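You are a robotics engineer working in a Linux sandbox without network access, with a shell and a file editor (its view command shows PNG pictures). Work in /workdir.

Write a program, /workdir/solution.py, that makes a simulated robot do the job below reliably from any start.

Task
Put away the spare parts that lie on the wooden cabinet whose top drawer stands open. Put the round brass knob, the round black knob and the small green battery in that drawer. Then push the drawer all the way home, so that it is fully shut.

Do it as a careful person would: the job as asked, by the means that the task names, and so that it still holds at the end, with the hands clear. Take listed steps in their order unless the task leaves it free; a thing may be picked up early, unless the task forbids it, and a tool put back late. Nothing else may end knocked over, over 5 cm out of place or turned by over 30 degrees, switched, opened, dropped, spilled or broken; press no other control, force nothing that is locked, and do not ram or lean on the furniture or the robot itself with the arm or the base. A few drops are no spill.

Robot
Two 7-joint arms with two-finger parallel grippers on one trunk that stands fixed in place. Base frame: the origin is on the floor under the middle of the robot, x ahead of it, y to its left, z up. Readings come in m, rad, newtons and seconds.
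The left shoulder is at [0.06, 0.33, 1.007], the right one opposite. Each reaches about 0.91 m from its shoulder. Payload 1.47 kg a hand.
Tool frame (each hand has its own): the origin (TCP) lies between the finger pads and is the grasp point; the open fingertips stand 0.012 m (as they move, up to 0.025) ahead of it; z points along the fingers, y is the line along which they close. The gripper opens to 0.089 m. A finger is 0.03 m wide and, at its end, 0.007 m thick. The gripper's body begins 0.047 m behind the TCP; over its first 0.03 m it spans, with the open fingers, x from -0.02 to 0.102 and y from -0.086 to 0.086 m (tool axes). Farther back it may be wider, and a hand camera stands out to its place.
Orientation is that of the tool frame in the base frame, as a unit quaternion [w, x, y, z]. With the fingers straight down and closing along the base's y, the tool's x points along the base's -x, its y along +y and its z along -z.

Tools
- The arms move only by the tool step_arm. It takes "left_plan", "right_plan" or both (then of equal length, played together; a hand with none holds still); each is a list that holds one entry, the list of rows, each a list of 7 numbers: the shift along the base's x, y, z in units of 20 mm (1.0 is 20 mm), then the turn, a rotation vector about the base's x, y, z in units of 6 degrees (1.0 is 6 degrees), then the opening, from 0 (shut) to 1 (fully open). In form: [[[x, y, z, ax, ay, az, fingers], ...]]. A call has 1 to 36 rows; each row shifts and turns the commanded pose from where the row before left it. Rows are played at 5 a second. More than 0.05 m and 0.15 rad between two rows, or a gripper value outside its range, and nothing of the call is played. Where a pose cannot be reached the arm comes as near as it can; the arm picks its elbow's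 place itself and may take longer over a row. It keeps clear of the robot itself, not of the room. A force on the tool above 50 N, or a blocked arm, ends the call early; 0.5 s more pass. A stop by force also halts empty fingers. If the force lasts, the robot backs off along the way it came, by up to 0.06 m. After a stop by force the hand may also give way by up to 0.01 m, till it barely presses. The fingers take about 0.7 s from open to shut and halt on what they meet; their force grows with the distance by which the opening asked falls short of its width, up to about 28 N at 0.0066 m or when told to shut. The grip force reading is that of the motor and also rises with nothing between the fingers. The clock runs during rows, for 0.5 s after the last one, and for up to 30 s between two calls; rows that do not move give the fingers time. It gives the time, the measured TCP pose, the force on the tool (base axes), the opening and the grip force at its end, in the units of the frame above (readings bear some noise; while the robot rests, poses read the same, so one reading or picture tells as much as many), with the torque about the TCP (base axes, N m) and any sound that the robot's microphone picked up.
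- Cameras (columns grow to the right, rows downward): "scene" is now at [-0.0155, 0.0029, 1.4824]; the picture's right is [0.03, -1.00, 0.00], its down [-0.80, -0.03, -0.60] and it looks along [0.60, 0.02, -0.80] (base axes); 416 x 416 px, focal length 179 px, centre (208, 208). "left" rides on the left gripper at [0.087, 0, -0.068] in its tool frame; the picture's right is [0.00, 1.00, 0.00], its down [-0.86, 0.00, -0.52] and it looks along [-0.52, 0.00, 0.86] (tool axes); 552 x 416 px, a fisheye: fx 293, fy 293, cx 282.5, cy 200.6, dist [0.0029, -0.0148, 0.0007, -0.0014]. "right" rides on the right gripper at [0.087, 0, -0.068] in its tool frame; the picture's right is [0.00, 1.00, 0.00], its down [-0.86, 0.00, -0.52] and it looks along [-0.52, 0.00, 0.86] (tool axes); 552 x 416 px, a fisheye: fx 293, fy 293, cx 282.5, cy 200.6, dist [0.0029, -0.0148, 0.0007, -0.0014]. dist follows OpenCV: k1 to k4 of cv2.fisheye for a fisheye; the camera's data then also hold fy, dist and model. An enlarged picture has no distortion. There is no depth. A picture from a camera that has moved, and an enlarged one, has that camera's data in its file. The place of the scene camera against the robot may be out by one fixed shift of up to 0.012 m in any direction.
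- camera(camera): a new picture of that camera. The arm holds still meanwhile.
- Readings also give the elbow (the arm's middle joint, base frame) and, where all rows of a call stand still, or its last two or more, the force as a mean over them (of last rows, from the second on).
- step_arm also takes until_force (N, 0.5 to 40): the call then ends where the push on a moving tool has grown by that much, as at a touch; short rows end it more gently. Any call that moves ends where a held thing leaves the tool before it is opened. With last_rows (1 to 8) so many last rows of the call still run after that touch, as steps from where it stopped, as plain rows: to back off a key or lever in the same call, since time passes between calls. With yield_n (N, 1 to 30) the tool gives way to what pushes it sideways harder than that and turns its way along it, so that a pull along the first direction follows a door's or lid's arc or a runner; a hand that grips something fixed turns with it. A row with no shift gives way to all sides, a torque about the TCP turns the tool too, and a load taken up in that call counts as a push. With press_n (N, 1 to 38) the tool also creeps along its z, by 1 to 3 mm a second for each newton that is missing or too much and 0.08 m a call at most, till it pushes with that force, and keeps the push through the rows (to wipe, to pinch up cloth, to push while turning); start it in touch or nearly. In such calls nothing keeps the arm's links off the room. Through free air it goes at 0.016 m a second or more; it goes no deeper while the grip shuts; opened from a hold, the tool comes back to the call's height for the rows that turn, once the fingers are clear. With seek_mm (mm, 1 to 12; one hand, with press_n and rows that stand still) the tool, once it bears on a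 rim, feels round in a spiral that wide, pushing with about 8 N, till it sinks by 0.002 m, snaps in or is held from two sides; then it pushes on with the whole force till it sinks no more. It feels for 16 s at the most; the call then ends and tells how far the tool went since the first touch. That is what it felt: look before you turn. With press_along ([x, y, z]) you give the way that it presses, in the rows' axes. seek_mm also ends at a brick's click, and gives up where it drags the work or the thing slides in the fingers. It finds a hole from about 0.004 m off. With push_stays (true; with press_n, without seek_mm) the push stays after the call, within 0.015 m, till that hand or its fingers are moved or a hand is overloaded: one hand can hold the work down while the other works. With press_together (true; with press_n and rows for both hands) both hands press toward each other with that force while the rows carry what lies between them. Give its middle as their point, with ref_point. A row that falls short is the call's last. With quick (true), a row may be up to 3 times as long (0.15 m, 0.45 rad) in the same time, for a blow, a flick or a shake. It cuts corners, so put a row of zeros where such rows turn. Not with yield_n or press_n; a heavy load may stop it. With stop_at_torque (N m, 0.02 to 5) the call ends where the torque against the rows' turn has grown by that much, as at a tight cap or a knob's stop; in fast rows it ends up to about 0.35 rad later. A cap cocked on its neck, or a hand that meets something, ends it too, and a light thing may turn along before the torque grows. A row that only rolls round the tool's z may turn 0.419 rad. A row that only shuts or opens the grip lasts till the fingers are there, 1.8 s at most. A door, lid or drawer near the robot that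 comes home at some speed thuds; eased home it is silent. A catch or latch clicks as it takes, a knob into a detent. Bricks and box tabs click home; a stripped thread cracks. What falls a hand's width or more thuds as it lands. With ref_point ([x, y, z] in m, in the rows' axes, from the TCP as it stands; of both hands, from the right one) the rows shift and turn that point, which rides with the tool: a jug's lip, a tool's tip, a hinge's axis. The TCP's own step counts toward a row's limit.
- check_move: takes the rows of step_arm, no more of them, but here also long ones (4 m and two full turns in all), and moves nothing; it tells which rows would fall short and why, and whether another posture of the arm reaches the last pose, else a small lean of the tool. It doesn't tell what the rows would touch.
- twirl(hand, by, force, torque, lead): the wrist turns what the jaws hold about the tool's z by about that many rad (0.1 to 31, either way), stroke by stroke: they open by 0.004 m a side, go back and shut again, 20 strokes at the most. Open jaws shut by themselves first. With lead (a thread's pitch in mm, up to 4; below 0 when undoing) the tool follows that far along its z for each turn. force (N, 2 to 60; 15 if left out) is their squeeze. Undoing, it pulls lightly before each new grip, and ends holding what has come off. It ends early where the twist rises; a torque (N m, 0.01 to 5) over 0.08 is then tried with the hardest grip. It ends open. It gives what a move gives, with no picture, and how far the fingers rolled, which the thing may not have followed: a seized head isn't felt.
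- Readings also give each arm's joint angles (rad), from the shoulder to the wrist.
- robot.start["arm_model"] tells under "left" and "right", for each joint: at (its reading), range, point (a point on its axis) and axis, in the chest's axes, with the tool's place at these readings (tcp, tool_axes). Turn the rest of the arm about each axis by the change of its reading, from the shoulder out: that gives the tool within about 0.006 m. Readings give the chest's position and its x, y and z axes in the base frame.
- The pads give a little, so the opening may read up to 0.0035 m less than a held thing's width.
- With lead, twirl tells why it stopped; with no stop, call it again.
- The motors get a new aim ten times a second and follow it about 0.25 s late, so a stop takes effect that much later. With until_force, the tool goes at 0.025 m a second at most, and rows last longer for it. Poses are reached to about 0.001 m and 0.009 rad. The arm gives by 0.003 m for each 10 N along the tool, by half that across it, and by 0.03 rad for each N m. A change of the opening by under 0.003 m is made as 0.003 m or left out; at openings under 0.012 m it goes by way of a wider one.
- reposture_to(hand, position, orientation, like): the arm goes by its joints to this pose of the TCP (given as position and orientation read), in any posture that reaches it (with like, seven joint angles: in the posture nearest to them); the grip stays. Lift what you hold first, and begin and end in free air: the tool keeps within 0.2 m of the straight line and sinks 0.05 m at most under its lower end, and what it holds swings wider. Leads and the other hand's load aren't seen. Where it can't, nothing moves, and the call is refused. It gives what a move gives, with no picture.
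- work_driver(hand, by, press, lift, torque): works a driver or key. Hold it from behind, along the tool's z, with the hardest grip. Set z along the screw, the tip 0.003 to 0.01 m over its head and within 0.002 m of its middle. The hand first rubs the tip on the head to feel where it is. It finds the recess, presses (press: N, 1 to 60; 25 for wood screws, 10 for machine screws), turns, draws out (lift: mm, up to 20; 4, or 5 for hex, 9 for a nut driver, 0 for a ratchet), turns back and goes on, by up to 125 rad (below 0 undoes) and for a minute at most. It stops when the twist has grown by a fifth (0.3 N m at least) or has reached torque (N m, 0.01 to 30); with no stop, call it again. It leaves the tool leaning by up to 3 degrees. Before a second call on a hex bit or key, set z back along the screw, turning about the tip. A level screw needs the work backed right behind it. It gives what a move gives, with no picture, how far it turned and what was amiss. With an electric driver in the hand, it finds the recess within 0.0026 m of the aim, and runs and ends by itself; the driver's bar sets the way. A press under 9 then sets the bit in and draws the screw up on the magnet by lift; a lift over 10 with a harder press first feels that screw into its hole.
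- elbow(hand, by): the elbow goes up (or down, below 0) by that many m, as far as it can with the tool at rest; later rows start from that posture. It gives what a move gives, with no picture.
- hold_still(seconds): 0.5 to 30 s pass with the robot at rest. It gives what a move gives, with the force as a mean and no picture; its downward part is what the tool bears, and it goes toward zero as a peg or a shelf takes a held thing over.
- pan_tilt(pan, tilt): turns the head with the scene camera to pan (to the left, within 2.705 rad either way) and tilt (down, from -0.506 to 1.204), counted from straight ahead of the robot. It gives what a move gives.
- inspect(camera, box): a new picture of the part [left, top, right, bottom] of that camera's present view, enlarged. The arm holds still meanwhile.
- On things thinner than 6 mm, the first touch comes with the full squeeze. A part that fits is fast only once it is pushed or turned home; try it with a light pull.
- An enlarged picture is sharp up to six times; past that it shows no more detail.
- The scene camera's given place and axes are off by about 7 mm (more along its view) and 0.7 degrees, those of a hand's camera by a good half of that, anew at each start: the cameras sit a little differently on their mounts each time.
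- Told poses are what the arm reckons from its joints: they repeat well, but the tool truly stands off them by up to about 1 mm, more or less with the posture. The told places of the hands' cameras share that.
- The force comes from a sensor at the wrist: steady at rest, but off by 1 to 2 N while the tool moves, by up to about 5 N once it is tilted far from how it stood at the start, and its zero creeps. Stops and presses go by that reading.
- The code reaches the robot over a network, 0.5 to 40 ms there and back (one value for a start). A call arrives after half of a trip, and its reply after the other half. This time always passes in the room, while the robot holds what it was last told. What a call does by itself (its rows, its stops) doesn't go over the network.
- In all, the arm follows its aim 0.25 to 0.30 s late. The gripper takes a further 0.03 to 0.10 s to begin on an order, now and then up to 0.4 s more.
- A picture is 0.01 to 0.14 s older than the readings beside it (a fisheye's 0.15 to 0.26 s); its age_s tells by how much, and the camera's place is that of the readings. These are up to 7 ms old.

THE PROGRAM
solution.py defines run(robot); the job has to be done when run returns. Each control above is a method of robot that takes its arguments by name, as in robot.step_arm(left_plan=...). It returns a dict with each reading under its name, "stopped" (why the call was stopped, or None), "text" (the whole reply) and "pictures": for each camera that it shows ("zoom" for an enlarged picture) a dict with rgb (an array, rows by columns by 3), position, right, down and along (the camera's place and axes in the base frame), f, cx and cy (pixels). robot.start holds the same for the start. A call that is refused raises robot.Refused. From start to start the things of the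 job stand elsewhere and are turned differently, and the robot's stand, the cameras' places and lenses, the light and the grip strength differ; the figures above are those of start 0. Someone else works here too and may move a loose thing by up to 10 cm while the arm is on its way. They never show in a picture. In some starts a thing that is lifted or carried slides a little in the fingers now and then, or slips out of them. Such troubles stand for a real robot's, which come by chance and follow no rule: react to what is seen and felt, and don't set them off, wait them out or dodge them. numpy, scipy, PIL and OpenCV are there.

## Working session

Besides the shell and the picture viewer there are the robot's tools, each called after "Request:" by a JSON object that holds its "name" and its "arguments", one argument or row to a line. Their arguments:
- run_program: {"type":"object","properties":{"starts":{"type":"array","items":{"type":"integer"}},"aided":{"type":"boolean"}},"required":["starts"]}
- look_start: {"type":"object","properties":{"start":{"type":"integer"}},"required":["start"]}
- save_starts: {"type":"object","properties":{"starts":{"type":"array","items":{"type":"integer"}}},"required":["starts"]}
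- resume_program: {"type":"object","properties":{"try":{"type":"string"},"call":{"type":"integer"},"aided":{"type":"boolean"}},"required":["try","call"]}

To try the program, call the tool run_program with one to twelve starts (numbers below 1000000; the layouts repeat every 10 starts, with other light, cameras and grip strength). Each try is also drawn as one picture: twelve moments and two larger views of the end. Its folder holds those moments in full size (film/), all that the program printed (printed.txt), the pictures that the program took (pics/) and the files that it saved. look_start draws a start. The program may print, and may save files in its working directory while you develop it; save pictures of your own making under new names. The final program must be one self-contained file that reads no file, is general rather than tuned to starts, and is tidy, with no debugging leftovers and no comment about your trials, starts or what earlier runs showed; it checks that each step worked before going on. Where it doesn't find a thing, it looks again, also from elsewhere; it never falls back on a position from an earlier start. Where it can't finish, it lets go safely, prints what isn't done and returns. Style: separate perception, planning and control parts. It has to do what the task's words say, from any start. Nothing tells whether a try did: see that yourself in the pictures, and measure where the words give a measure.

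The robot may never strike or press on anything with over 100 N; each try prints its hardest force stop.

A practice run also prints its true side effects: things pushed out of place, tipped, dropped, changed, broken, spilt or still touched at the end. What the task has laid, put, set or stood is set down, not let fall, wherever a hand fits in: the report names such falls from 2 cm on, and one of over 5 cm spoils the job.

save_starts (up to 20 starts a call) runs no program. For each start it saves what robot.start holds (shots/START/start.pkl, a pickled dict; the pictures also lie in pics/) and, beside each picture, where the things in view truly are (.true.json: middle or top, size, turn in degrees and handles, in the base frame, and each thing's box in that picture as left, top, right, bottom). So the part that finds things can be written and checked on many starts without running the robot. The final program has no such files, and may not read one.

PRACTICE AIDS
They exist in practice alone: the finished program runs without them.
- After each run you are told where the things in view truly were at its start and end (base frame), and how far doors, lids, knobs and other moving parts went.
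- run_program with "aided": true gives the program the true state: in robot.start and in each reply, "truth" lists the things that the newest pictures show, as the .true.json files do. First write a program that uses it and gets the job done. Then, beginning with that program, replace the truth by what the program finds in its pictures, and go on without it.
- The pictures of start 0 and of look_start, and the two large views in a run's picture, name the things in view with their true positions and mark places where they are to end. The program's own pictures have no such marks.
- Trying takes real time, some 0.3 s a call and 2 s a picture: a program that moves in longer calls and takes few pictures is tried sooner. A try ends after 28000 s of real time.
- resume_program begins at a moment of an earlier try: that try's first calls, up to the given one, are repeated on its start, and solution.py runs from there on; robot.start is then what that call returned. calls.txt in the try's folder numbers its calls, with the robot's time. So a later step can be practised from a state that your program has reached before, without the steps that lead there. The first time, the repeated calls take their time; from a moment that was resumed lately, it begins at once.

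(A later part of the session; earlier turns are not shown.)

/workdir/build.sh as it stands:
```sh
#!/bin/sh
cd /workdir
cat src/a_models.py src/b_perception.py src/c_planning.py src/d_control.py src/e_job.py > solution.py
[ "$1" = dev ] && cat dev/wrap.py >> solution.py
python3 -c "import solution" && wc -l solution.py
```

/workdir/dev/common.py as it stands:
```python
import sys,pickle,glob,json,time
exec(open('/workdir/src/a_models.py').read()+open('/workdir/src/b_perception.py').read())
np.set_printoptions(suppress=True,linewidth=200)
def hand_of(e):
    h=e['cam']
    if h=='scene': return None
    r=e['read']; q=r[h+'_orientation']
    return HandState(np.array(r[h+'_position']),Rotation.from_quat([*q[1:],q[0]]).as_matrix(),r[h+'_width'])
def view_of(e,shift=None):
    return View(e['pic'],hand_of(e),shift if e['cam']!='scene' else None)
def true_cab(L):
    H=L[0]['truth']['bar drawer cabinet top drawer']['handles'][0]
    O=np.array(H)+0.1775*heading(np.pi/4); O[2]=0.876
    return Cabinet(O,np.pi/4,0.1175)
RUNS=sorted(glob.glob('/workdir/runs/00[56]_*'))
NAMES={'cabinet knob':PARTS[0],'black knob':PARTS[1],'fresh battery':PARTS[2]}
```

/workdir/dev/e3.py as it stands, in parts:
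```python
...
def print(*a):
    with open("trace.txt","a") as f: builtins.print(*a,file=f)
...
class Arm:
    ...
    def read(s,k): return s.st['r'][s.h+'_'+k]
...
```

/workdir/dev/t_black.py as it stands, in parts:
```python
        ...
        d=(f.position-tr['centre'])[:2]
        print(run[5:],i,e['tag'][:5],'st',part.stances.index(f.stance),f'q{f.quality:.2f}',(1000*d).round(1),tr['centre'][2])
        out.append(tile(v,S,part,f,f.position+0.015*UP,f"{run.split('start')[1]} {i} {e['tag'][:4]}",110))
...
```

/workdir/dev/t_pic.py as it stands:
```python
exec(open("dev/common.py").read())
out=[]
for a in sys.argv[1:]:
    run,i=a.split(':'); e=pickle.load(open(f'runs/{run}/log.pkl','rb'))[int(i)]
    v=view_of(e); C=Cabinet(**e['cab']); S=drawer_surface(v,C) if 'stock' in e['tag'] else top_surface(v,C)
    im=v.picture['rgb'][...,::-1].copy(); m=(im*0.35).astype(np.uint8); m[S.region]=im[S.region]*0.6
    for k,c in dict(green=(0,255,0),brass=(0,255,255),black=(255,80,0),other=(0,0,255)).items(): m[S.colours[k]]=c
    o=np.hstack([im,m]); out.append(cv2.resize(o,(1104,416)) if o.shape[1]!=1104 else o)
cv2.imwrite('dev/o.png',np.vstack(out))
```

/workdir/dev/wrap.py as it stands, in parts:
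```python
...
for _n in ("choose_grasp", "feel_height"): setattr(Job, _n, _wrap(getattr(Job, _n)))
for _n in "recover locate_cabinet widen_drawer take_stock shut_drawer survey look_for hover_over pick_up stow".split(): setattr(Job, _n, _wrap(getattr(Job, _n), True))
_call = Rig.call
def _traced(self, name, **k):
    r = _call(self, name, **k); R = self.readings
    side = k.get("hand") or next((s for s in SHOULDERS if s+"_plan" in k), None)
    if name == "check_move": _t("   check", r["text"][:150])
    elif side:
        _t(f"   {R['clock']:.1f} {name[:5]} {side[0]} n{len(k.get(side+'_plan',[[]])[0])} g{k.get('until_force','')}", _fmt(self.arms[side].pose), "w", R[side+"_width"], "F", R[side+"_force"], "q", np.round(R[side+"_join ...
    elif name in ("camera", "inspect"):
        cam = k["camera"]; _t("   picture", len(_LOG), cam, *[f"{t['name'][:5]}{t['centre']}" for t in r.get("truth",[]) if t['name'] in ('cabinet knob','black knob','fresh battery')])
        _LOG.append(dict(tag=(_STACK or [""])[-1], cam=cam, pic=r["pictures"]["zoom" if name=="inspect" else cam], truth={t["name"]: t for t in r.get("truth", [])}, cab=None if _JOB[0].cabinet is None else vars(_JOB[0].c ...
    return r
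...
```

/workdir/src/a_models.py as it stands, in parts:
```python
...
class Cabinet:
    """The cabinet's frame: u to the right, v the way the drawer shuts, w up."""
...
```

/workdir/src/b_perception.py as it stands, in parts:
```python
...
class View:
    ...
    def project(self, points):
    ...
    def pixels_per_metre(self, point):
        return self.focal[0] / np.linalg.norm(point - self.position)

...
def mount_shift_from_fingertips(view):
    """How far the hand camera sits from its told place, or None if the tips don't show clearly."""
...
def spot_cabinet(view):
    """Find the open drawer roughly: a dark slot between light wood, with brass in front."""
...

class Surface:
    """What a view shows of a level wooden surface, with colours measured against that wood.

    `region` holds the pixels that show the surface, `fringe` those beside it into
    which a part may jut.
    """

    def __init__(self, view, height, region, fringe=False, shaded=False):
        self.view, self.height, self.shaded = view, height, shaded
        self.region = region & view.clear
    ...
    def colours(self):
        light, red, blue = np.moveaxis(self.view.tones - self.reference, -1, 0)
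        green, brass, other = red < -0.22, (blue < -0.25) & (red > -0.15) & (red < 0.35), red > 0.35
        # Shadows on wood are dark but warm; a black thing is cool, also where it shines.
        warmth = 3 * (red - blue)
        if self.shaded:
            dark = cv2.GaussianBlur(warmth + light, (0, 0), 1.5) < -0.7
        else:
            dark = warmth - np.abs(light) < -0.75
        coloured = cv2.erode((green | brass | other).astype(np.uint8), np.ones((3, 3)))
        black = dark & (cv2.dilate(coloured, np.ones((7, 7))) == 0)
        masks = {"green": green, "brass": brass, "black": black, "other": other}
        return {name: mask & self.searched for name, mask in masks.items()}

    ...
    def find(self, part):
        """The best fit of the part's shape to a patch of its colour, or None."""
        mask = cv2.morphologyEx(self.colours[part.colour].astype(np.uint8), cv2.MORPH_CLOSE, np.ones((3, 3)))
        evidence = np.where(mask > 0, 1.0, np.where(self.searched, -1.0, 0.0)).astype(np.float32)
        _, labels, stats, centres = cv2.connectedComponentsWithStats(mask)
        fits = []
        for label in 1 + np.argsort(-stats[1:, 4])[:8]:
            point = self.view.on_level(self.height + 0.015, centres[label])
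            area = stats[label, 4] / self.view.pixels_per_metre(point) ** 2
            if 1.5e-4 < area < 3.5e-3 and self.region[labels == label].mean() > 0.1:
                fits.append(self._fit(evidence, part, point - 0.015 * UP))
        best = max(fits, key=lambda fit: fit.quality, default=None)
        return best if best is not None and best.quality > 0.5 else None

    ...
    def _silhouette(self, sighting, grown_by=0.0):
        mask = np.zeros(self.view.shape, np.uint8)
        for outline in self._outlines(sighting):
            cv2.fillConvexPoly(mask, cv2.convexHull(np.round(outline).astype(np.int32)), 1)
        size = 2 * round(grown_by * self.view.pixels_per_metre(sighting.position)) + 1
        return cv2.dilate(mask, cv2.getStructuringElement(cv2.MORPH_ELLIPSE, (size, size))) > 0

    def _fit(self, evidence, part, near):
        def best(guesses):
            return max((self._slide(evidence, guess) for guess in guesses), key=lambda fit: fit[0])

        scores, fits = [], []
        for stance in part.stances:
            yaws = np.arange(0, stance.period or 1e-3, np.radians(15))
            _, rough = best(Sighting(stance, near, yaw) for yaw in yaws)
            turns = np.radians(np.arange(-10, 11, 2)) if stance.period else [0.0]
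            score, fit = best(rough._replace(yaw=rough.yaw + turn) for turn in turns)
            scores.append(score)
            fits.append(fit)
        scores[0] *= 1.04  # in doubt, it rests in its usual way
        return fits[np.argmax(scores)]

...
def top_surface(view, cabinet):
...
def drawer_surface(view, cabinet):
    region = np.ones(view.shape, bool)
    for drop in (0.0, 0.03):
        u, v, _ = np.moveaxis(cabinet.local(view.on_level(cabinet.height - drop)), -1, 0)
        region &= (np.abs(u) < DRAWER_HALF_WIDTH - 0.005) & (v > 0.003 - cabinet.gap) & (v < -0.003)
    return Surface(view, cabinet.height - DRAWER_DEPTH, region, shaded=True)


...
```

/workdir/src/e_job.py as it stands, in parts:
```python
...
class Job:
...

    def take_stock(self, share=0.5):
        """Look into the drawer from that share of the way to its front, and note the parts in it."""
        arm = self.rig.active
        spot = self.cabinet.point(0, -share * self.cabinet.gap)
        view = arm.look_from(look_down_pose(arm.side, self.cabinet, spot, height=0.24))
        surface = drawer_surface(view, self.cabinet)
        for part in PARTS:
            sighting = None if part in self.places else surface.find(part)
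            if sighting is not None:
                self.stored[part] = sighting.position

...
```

View /workdir/dev/o.png

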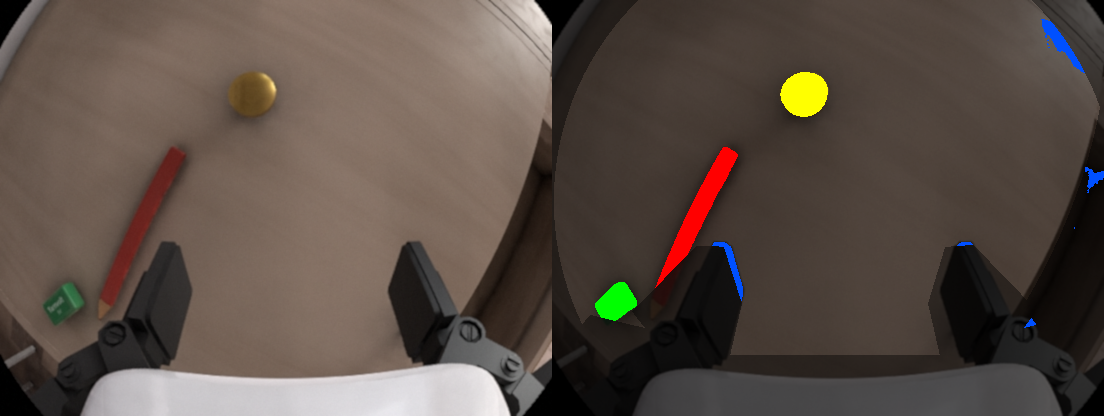

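```bash
cd /workdir && python3 - <<'E'
s=open('src/b_perception.py').read()
old=s[s.index("        # Shadows on wood are dark but warm"):s.index("        coloured = cv2.erode")]
new='''        # Shadows on wood are dark but warm; a black thing is cool, also where it shines.
        warmth = 3 * (red - blue)
        if self.shaded:
            dark = cv2.GaussianBlur(warmth + light, (0, 0), 1.5) < -0.7
        else:
            matt = (warmth + light < -0.7) & (light < -0.3)
            dark = matt | (grown(matt, 5) & (warmth - np.abs(light) < -0.7))
            dark = ~grown(~grown(dark, 4), 4)
'''
s=s.replace(old,new)
s=s.replace('''        coloured = cv2.erode((green | brass | other).astype(np.uint8), np.ones((3, 3)))
        black = dark & (cv2.dilate(coloured, np.ones((7, 7))) == 0)
''','''        coloured = ~grown(~(green | brass | other), 1)
        black = dark & ~grown(coloured, 4)
''')
s=s.replace('''class Surface:
''','''def grown(mask, pixels):
    disc = cv2.getStructuringElement(cv2.MORPH_ELLIPSE, (2 * pixels + 1, 2 * pixels + 1))
    return cv2.dilate(mask.astype(np.uint8), disc) > 0


class Surface:
''')
s=s.replace('''        size = 2 * round(grown_by * self.view.pixels_per_metre(sighting.position)) + 1
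        return cv2.dilate(mask, cv2.getStructuringElement(cv2.MORPH_ELLIPSE, (size, size))) > 0
''','''        return grown(mask, round(grown_by * self.view.pixels_per_metre(sighting.position)))
''')
s=s.replace("scores[0] *= 1.04","scores[0] *= 1.07")
open('src/b_perception.py','w').write(s)
E
python3 dev/t_black.py '00[79]' 'black knob'
```

```text
007_start0 14 look_ st 0 q0.91 [-0.8  0.7] 0.892
007_start0 15 hover st 0 q0.88 [-0.5  0.5] 0.892
007_start0 16 hover st 0 q0.91 [-0.9  0. ] 0.892
007_start0 17 hover st 0 q0.90 [-0.6  0.4] 0.892
runs/007_start3 7 None
007_start3 8 look_ st 0 q0.93 [-2.6 -1.3] 0.892
runs/007_start3 9 None
007_start3 10 look_ st 0 q0.93 [-2.9  2. ] 0.892
007_start3 11 hover st 0 q0.90 [-3.6  2.3] 0.892
009_start1 7 look_ st 0 q0.76 [-1.8  0.8] 0.892
009_start1 8 look_ st 0 q0.95 [-0.9  1.6] 0.892
009_start1 9 hover st 0 q0.95 [-1.6  2.5] 0.892
009_start10 13 look_ st 0 q0.94 [-1.4  0.6] 0.892
009_start10 14 hover st 0 q0.92 [-1.7  0.4] 0.892
runs/009_start13 7 None
009_start13 8 look_ st 0 q0.91 [ 0.7 -0.1] 0.892
009_start13 9 hover st 0 q0.93 [ 1.2 -0.3] 0.892
009_start13 10 hover st 0 q0.93 [ 0.7 -0.2] 0.892
009_start2 16 look_ st 0 q0.92 [-1.3  1.3] 0.892
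runs/009_start2 17 None
runs/009_start2 18 None
009_start2 23 look_ st 0 q0.92 [-0.3  1. ] 0.892
009_start2 24 hover st 0 q0.94 [-1.4  0.7] 0.892
009_start4 14 look_ st 0 q0.93 [-1.1  1.4] 0.892
009_start4 15 hover st 0 q0.94 [-1.4  1.2] 0.892
009_start5 11 look_ st 0 q0.93 [-0.1 -0.5] 0.892
009_start5 12 hover st 0 q0.91 [-1.8 -1.9] 0.892
009_start6 11 look_ st 0 q0.92 [-0.8  0.9] 0.892
009_start6 12 look_ st 0 q0.90 [-0.3  0.8] 0.892
009_start6 13 hover st 0 q0.87 [0.4 0.5] 0.892
009_start6 14 hover st 0 q0.87 [0.8 0.4] 0.892
009_start7 12 look_ st 0 q0.93 [-1.   0.7] 0.892
009_start7 13 hover st 0 q0.94 [-1.2  0.5] 0.892
009_start8 17 look_ st 0 q0.95 [-0.5  0.3] 0.892
009_start8 18 hover st 0 q0.92 [-0.7 -1.4] 0.892
runs/009_start9 14 None
009_start9 15 look_ st 0 q0.89 [-2.5  1.2] 0.892
009_start9 16 look_ st 0 q0.93 [-0.4 -0.6] 0.892
009_start9 17 hover st 0 q0.89 [-0.1  0.4] 0.892
```

View /workdir/dev/o.png

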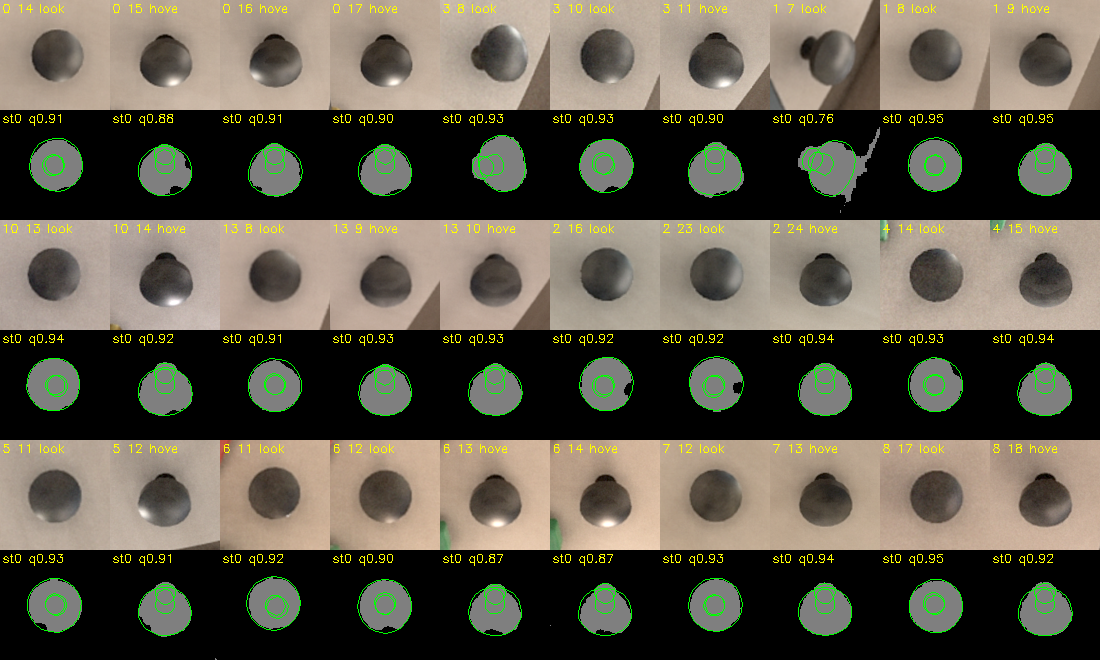

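```bash
cd /workdir && cat > dev/lib.py <<'E'
exec(open('/workdir/dev/common.py').read())
def logged(pattern):
    for run in sorted(glob.glob('/workdir/runs/'+pattern+'_*')):
        try: L=pickle.load(open(run+'/log.pkl','rb'))
        except FileNotFoundError: continue
        sh={h:[] for h in ('left','right')}
        for i,e in enumerate(L):
            if e['cam']=='scene': yield run.split('/')[-1],i,e,view_of(e),L; continue
            if e['read'][e['cam']+'_width']>0.05:
                s=mount_shift_from_fingertips(view_of(e))
                if s is not None: sh[e['cam']].append(s)
            yield run.split('/')[-1],i,e,view_of(e,np.median(sh[e['cam']],axis=0) if sh[e['cam']] else None),L
E
cat > dev/t_fringe.py <<'E'
exec(open('/workdir/dev/lib.py').read())
for run,i,e,v,L in logged(sys.argv[1]):
    if e['cam']=='scene' or e['tag'].split(' ')[0] not in('look_for','hover_over'): continue
    S=top_surface(v,Cabinet(**e['cab'])); fr=S.searched&~S.region
    if fr.sum()<1500: continue
    light,red,blue=np.moveaxis(v.tones-S.reference,-1,0); w=3*(red-blue)
    print(run,i,e['tag'][:16],fr.sum(),'black share %.2f'%S.colours['black'][fr].mean(),'light',np.percentile(light[fr],[10,50]).round(2),'warmth',np.percentile(w[fr],[5,50]).round(2))
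E
python3 dev/t_fringe.py '00[79]' | awk '$0 ~ /share 0.[0-9]/' | sort -k8 | awk '{print}' | sort -t'e' -k9 | grep -v "share 0.0[0-4]" | head -40
```

```text
007_start3 7 look_for black k 4079 black share 0.14 light [-1.64 -1.18] warmth [-0.11  0.68]
009_start1 7 look_for black k 4099 black share 0.27 light [-1.65 -1.22] warmth [-0.19  0.68]
009_start10 10 hover_over green 12418 black share 0.08 light [-1.   -0.74] warmth [0.01 0.33]
009_start10 13 look_for black k 6170 black share 0.26 light [-1.88 -1.12] warmth [-0.    0.62]
009_start10 17 look_for brass k 6358 black share 0.28 light [-1.81 -1.26] warmth [0.09 0.66]
009_start10 7 look_for green b 4843 black share 0.15 light [-1.75 -1.22] warmth [-0.09  0.8 ]
009_start10 8 look_for green b 6716 black share 0.25 light [-1.64 -0.97] warmth [0.22 0.55]
009_start13 19 look_for brass k 1501 black share 0.07 light [-1.74 -1.28] warmth [0.59 0.81]
009_start13 7 look_for black k 3825 black share 0.10 light [-1.64 -1.23] warmth [0.38 0.71]
009_start2 16 look_for black k 3065 black share 0.18 light [-1.6  -1.18] warmth [0.45 0.58]
009_start2 18 look_for black k 3359 black share 0.16 light [-1.56 -1.12] warmth [0.44 0.55]
009_start2 24 hover_over black 7169 black share 0.10 light [-1.6  -1.07] warmth [0.45 0.75]
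009_start2 7 look_for brass k 4172 black share 0.13 light [-1.73 -1.25] warmth [0.35 0.74]
009_start4 11 hover_over brass 13959 black share 0.05 light [-0.98 -0.78] warmth [0.23 0.45]
009_start4 15 hover_over black 10255 black share 0.27 light [-1.61 -1.11] warmth [0.12 0.61]
009_start4 18 look_for green b 6844 black share 0.05 light [-1.07 -0.85] warmth [-0.12  0.52]
009_start4 19 hover_over green 4175 black share 0.11 light [-1.09 -0.78] warmth [-0.61  0.43]
009_start4 7 look_for brass k 4335 black share 0.25 light [-1.59 -1.17] warmth [0.36 0.6 ]
009_start5 12 hover_over black 6323 black share 0.29 light [-1.51 -1.08] warmth [-0.09  0.53]
009_start6 8 hover_over brass 14238 black share 0.15 light [-1.52 -0.99] warmth [-0.39  0.6 ]
009_start7 9 hover_over brass 8710 black share 0.08 light [-1.71 -1.12] warmth [0.18 0.71]
009_start8 13 look_for brass k 2566 black share 0.09 light [-1.59 -1.11] warmth [0.05 0.71]
009_start8 7 look_for green b 3720 black share 0.05 light [-1.5  -1.06] warmth [-0.08  0.7 ]
009_start9 14 look_for black k 5089 black share 0.08 light [-1.62 -1.1 ] warmth [-0.05  0.7 ]
009_start9 9 hover_over brass 8692 black share 0.23 light [-1.59 -0.98] warmth [0.01 0.56]
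```

```bash
cd /workdir && sed -i 's/matt = (warmth + light < -0.7) & (light < -0.3)/matt = (warmth + light < -0.7) \& (light < -0.3) \& (warmth < 0)/' src/b_perception.py && python3 dev/t_fringe.py '00[79]' | grep -v "share 0.0[0-4]"; cat > dev/t_all.py <<'E'
exec(open('/workdir/dev/lib.py').read())
# every picture of the top: compare all three finds with the truth
from collections import defaultdict
stats=defaultdict(list)
for run,i,e,v,L in logged(sys.argv[1]):
    k=e['tag'].split(' ')[0]
    if k=='survey':
        if v.shape==(416,416) and v.focal[0]<250: continue
        S=top_surface(v,spot_cabinet(view_of([x for x in L if x['cam']=='scene'][0])) if not hasattr(L,'c') else None)
    elif k in('look_for','hover_over'): S=top_surface(v,Cabinet(**e['cab']))
    elif k=='take_stock': S=drawer_surface(v,Cabinet(**e['cab']))
    else: continue
    for name,part in NAMES.items():
        tr=e['truth'].get(name); f=S.find(part)
        there=tr is not None and (tr['centre'][2]>0.8)==(k!='take_stock')
        asked=k in('survey','take_stock') or part.name in e['tag']
        if f is None:
            if there and asked: print('MISS ',run,i,k,name,tr['centre'])
            continue
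        d=np.linalg.norm((f.position-tr['centre'])[:2]) if tr else 9
        if not there or d>0.04: print('FALSE',run,i,k,name,f.position.round(3),f'q{f.quality:.2f}',tr and tr['centre'],'asked' if asked else ''); continue
        if asked:
            stats[k,name].append((d,f.quality))
            st=part.stances.index(f.stance); true_st=0 if name=='fresh battery' or abs(tr['centre'][2]-(0.892 if k!='take_stock' else 0.748))<0.0012 else 2
            if st!=true_st and k in('look_for','hover_over'): print('STANCE',run,i,k,name,st,tr['centre'],f'q{f.quality:.2f}')
for k,v in sorted(stats.items()):
    v=np.array(v); print(k,len(v),'err med/max',(1000*np.median(v[:,0])).round(1),(1000*v[:,0].max()).round(1),'q min/med',v[:,1].min().round(2),np.median(v[:,1]).round(2))
E
time python3 dev/t_all.py '00[79]'
```

```text
009_start1 7 look_for black k 4099 black share 0.09 light [-1.65 -1.22] warmth [-0.19  0.68]
009_start4 19 hover_over green 4175 black share 0.10 light [-1.09 -0.78] warmth [-0.61  0.43]
MISS  007_start0 8 look_for fresh battery [0.374, 0.177, 0.884]
MISS  007_start3 7 look_for black knob [0.6, 0.078, 0.892]
MISS  007_start3 9 look_for black knob [0.6, 0.078, 0.892]
MISS  009_start10 7 look_for fresh battery [0.374, 0.177, 0.884]
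FALSE 009_start10 12 take_stock black knob [ 0.574 -0.287  0.732] q0.59 [0.662, 0.052, 0.892] asked
MISS  009_start13 7 look_for black knob [0.6, 0.078, 0.892]
MISS  009_start2 17 hover_over black knob [0.489, 0.202, 0.892]
MISS  009_start2 18 look_for black knob [0.489, 0.202, 0.892]
FALSE 009_start2 28 survey black knob [0.652 0.615 0.876] q0.51 [0.457, -0.026, 0.748] asked
STANCE 009_start4 8 look_for cabinet knob 2 [0.639, -0.001, 0.892] q0.82
MISS  009_start4 9 look_for cabinet knob [0.639, -0.001, 0.892]
MISS  009_start8 7 look_for fresh battery [0.476, 0.299, 0.884]
MISS  009_start9 14 look_for black knob [0.595, 0.01, 0.892]
('hover_over', 'black knob') 16 err med/max 1.2 4.3 q min/med 0.74 0.9
('hover_over', 'cabinet knob') 15 err med/max 1.8 5.3 q min/med 0.89 0.95
('hover_over', 'fresh battery') 12 err med/max 0.8 2.4 q min/med 0.87 0.91
('look_for', 'black knob') 17 err med/max 1.2 3.5 q min/med 0.8 0.92
('look_for', 'cabinet knob') 19 err med/max 1.6 5.5 q min/med 0.82 0.96
('look_for', 'fresh battery') 17 err med/max 1.3 3.0 q min/med 0.64 0.95
('survey', 'black knob') 13 err med/max 10.9 24.0 q min/med 0.75 0.83
('survey', 'cabinet knob') 12 err med/max 11.9 31.3 q min/med 0.8 0.83
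('survey', 'fresh battery') 12 err med/max 11.4 29.1 q min/med 0.84 0.88
('take_stock', 'black knob') 25 err med/max 3.2 6.3 q min/med 0.54 0.69
('take_stock', 'cabinet knob') 30 err med/max 2.0 6.7 q min/med 0.8 0.9
('take_stock', 'fresh battery') 21 err med/max 1.7 5.7 q min/med 0.89 0.92
real	1m0.897s
user	1m0.641s
sys	0m0.663s
```

```bash
cd /workdir && python3 dev/t_pic.py 009_start10:12 009_start10:20 2>&1 | tail -3; grep -n "picture\|take_stock" runs/009_start10/trace.txt | cut -c1-60 | grep -A1 take_stock
```

```text
76:> take_stock
78:   picture 12 left cabin[0.612, 0.118, 0.892] fresh[0.326
--
108:> take_stock
110:   picture 16 left cabin[0.612, 0.118, 0.892] fresh[0.32
--
141:> take_stock
143:   picture 20 left cabin[0.431, -0.056, 0.748] fresh[0.3
```

View /workdir/dev/o.png

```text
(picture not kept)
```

```bash
cd /workdir && cat > dev/t_dk.py <<'E'
exec(open('/workdir/dev/lib.py').read())
for run,i,e,v,L in logged(sys.argv[1]):
    if not e['tag'].startswith('take_stock'): continue
    S=drawer_surface(v,Cabinet(**e['cab'])); tr=e['truth']
    light,red,blue=np.moveaxis(v.tones-S.reference,-1,0); w=3*(red-blue)
    yy,xx=np.indices(v.shape); rest=S.region.copy(); knob=None
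    for n in NAMES:
        if n in tr and tr[n]['centre'][2]<0.8:
            c=v.project(np.array(tr[n]['centre'])); d=np.hypot(xx-c[0],yy-c[1]); rest&=d>26
            if n=='black knob': knob=d<9
    out=[]
    for a in (0,0.3,0.6,1.0):
        f=cv2.GaussianBlur(w+a*light,(0,0),2.0)
        out.append(f"a{a}: knob {np.percentile(f[knob],80) if knob is not None else np.nan:5.2f} rest {np.sort(f[rest])[40]:5.2f}")
    print(run[4:],i,'ref',np.exp(S.reference[0]).round(),(3*(S.reference[1]-S.reference[2])).round(2),' | '.join(out))
E
python3 dev/t_dk.py '00[79]'
```

```text
start0 13 ref 40.0 1.39 a0: knob   nan rest -0.19 | a0.3: knob   nan rest -0.21 | a0.6: knob   nan rest -0.42 | a1.0: knob   nan rest -0.91
start0 19 ref 34.0 1.43 a0: knob -0.24 rest -0.22 | a0.3: knob -0.42 rest -0.24 | a0.6: knob -0.58 rest -0.63 | a1.0: knob -0.80 rest -1.14
start0 23 ref 37.0 1.4 a0: knob -0.25 rest -0.20 | a0.3: knob -0.39 rest -0.18 | a0.6: knob -0.54 rest -0.36 | a1.0: knob -0.74 rest -0.84
start3 13 ref 50.0 1.14 a0: knob -0.23 rest -0.22 | a0.3: knob -0.38 rest -0.23 | a0.6: knob -0.51 rest -0.31 | a1.0: knob -0.67 rest -0.80
start3 17 ref 49.0 1.14 a0: knob -0.25 rest -0.22 | a0.3: knob -0.41 rest -0.21 | a0.6: knob -0.55 rest -0.41 | a1.0: knob -0.73 rest -0.89
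start3 21 ref 42.0 1.16 a0: knob -0.28 rest -0.24 | a0.3: knob -0.46 rest -0.21 | a0.6: knob -0.62 rest -0.43 | a1.0: knob -0.76 rest -0.93
start1 11 ref 50.0 1.25 a0: knob -0.18 rest -0.33 | a0.3: knob -0.35 rest -0.28 | a0.6: knob -0.51 rest -0.31 | a1.0: knob -0.74 rest -0.66
start1 15 ref 62.0 1.37 a0: knob -0.24 rest -0.30 | a0.3: knob -0.39 rest -0.25 | a0.6: knob -0.55 rest -0.30 | a1.0: knob -0.76 rest -0.64
start1 19 ref 51.0 1.24 a0: knob -0.20 rest -0.32 | a0.3: knob -0.35 rest -0.27 | a0.6: knob -0.52 rest -0.28 | a1.0: knob -0.72 rest -0.61
start10 12 ref 38.0 1.01 a0: knob   nan rest -0.28 | a0.3: knob   nan rest -0.27 | a0.6: knob   nan rest -0.65 | a1.0: knob   nan rest -1.20
start10 16 ref 37.0 1.01 a0: knob -0.30 rest -0.29 | a0.3: knob -0.47 rest -0.24 | a0.6: knob -0.65 rest -0.50 | a1.0: knob -0.88 rest -1.00
start10 20 ref 38.0 1.01 a0: knob -0.26 rest -0.28 | a0.3: knob -0.44 rest -0.23 | a0.6: knob -0.60 rest -0.43 | a1.0: knob -0.83 rest -0.90
start13 12 ref 45.0 1.36 a0: knob -0.21 rest -0.41 | a0.3: knob -0.47 rest -0.36 | a0.6: knob -0.72 rest -0.35 | a1.0: knob -1.05 rest -0.63
start13 22 ref 39.0 1.39 a0: knob -0.26 rest -0.43 | a0.3: knob -0.51 rest -0.38 | a0.6: knob -0.77 rest -0.38 | a1.0: knob -1.10 rest -0.70
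start13 26 ref 40.0 1.37 a0: knob -0.21 rest -0.42 | a0.3: knob -0.47 rest -0.36 | a0.6: knob -0.72 rest -0.34 | a1.0: knob -1.07 rest -0.72
start2 11 ref 47.0 0.99 a0: knob   nan rest -0.26 | a0.3: knob   nan rest -0.14 | a0.6: knob   nan rest -0.28 | a1.0: knob   nan rest -0.70
start2 15 ref 43.0 1.0 a0: knob   nan rest -0.25 | a0.3: knob   nan rest -0.14 | a0.6: knob   nan rest -0.26 | a1.0: knob   nan rest -0.68
start2 19 ref 43.0 1.0 a0: knob   nan rest -0.25 | a0.3: knob   nan rest -0.15 | a0.6: knob   nan rest -0.29 | a1.0: knob   nan rest -0.72
start2 20 ref 43.0 0.99 a0: knob   nan rest -0.27 | a0.3: knob   nan rest -0.15 | a0.6: knob   nan rest -0.25 | a1.0: knob   nan rest -0.65
start2 26 ref 44.0 1.0 a0: knob -0.28 rest -0.25 | a0.3: knob -0.47 rest -0.15 | a0.6: knob -0.63 rest -0.32 | a1.0: knob -0.76 rest -0.74
start4 13 ref 43.0 1.24 a0: knob   nan rest -0.47 | a0.3: knob   nan rest -0.41 | a0.6: knob   nan rest -0.45 | a1.0: knob   nan rest -0.88
start4 17 ref 40.0 1.25 a0: knob -0.22 rest -0.47 | a0.3: knob -0.41 rest -0.40 | a0.6: knob -0.58 rest -0.41 | a1.0: knob -0.80 rest -0.89
start4 21 ref 41.0 1.24 a0: knob -0.30 rest -0.48 | a0.3: knob -0.47 rest -0.39 | a0.6: knob -0.63 rest -0.41 | a1.0: knob -0.83 rest -0.85
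start5 10 ref 52.0 1.11 a0: knob   nan rest -0.27 | a0.3: knob   nan rest -0.24 | a0.6: knob   nan rest -0.30 | a1.0: knob   nan rest -0.78
start5 14 ref 54.0 1.09 a0: knob -0.16 rest -0.27 | a0.3: knob -0.35 rest -0.21 | a0.6: knob -0.54 rest -0.26 | a1.0: knob -0.77 rest -0.69
start5 20 ref 42.0 1.25 a0: knob -0.13 rest -0.28 | a0.3: knob -0.31 rest -0.20 | a0.6: knob -0.48 rest -0.29 | a1.0: knob -0.70 rest -0.76
start6 10 ref 62.0 1.55 a0: knob   nan rest -0.36 | a0.3: knob   nan rest -0.29 | a0.6: knob   nan rest -0.27 | a1.0: knob   nan rest -0.55
start6 16 ref 46.0 1.7 a0: knob -0.21 rest -0.37 | a0.3: knob -0.36 rest -0.30 | a0.6: knob -0.49 rest -0.28 | a1.0: knob -0.69 rest -0.64
start6 20 ref 49.0 1.67 a0: knob -0.17 rest -0.34 | a0.3: knob -0.32 rest -0.28 | a0.6: knob -0.46 rest -0.26 | a1.0: knob -0.65 rest -0.43
start7 11 ref 40.0 1.62 a0: knob   nan rest -0.43 | a0.3: knob   nan rest -0.38 | a0.6: knob   nan rest -0.46 | a1.0: knob   nan rest -0.98
start7 15 ref 37.0 1.64 a0: knob -0.25 rest -0.44 | a0.3: knob -0.43 rest -0.37 | a0.6: knob -0.60 rest -0.56 | a1.0: knob -0.82 rest -1.13
start7 19 ref 37.0 1.63 a0: knob -0.20 rest -0.44 | a0.3: knob -0.38 rest -0.38 | a0.6: knob -0.56 rest -0.57 | a1.0: knob -0.78 rest -1.08
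start8 12 ref 47.0 1.51 a0: knob   nan rest -0.35 | a0.3: knob   nan rest -0.30 | a0.6: knob   nan rest -0.32 | a1.0: knob   nan rest -0.71
start8 16 ref 44.0 1.52 a0: knob   nan rest -0.36 | a0.3: knob   nan rest -0.31 | a0.6: knob   nan rest -0.32 | a1.0: knob   nan rest -0.77
start8 20 ref 42.0 1.53 a0: knob  0.10 rest -0.36 | a0.3: knob -0.11 rest -0.29 | a0.6: knob -0.32 rest -0.37 | a1.0: knob -0.59 rest -0.84
start9 13 ref 55.0 1.18 a0: knob   nan rest -0.39 | a0.3: knob   nan rest -0.38 | a0.6: knob   nan rest -0.42 | a1.0: knob   nan rest -0.89
start9 19 ref 48.0 1.35 a0: knob -0.12 rest -0.40 | a0.3: knob -0.36 rest -0.34 | a0.6: knob -0.58 rest -0.36 | a1.0: knob -0.85 rest -0.65
start9 23 ref 47.0 1.36 a0: knob -0.11 rest -0.41 | a0.3: knob -0.32 rest -0.33 | a0.6: knob -0.52 rest -0.33 | a1.0: knob -0.81 rest -0.68
```

```bash
cd /workdir && sed -i 's/dark = cv2.GaussianBlur(warmth + light, (0, 0), 1.5) < -0.7/dark = cv2.GaussianBlur(warmth + 0.6 * light, (0, 0), 2.0) < -0.42/' src/b_perception.py && python3 dev/t_all.py '00[79]' | grep -v "MISS.*look_for"
```

```text
MISS  009_start2 17 hover_over black knob [0.489, 0.202, 0.892]
FALSE 009_start2 28 survey black knob [0.652 0.615 0.876] q0.51 [0.457, -0.026, 0.748] asked
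STANCE 009_start4 8 look_for cabinet knob 2 [0.639, -0.001, 0.892] q0.82
('hover_over', 'black knob') 16 err med/max 1.2 4.3 q min/med 0.74 0.9
('hover_over', 'cabinet knob') 15 err med/max 1.8 5.3 q min/med 0.89 0.95
('hover_over', 'fresh battery') 12 err med/max 0.8 2.4 q min/med 0.87 0.91
('look_for', 'black knob') 17 err med/max 1.2 3.5 q min/med 0.8 0.92
('look_for', 'cabinet knob') 19 err med/max 1.6 5.5 q min/med 0.82 0.96
('look_for', 'fresh battery') 17 err med/max 1.3 3.0 q min/med 0.64 0.95
('survey', 'black knob') 13 err med/max 10.9 24.0 q min/med 0.75 0.83
('survey', 'cabinet knob') 12 err med/max 11.9 31.3 q min/med 0.8 0.83
('survey', 'fresh battery') 12 err med/max 11.4 29.1 q min/med 0.84 0.88
('take_stock', 'black knob') 25 err med/max 2.4 9.2 q min/med 0.63 0.77
('take_stock', 'cabinet knob') 30 err med/max 2.0 6.7 q min/med 0.8 0.9
('take_stock', 'fresh battery') 21 err med/max 1.7 5.7 q min/med 0.89 0.92
```

```bash
cd /workdir && sed -i 's/best.quality > 0.5 else None/best.quality > 0.55 else None/' src/b_perception.py && ./build.sh dev && sed -i 's/^for _n in "recover locate_cabinet/for _n in "take_handle leave_handle recover locate_cabinet/' dev/wrap.py && ./build.sh dev
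```

```text
1345 solution.py
1345 solution.py
```

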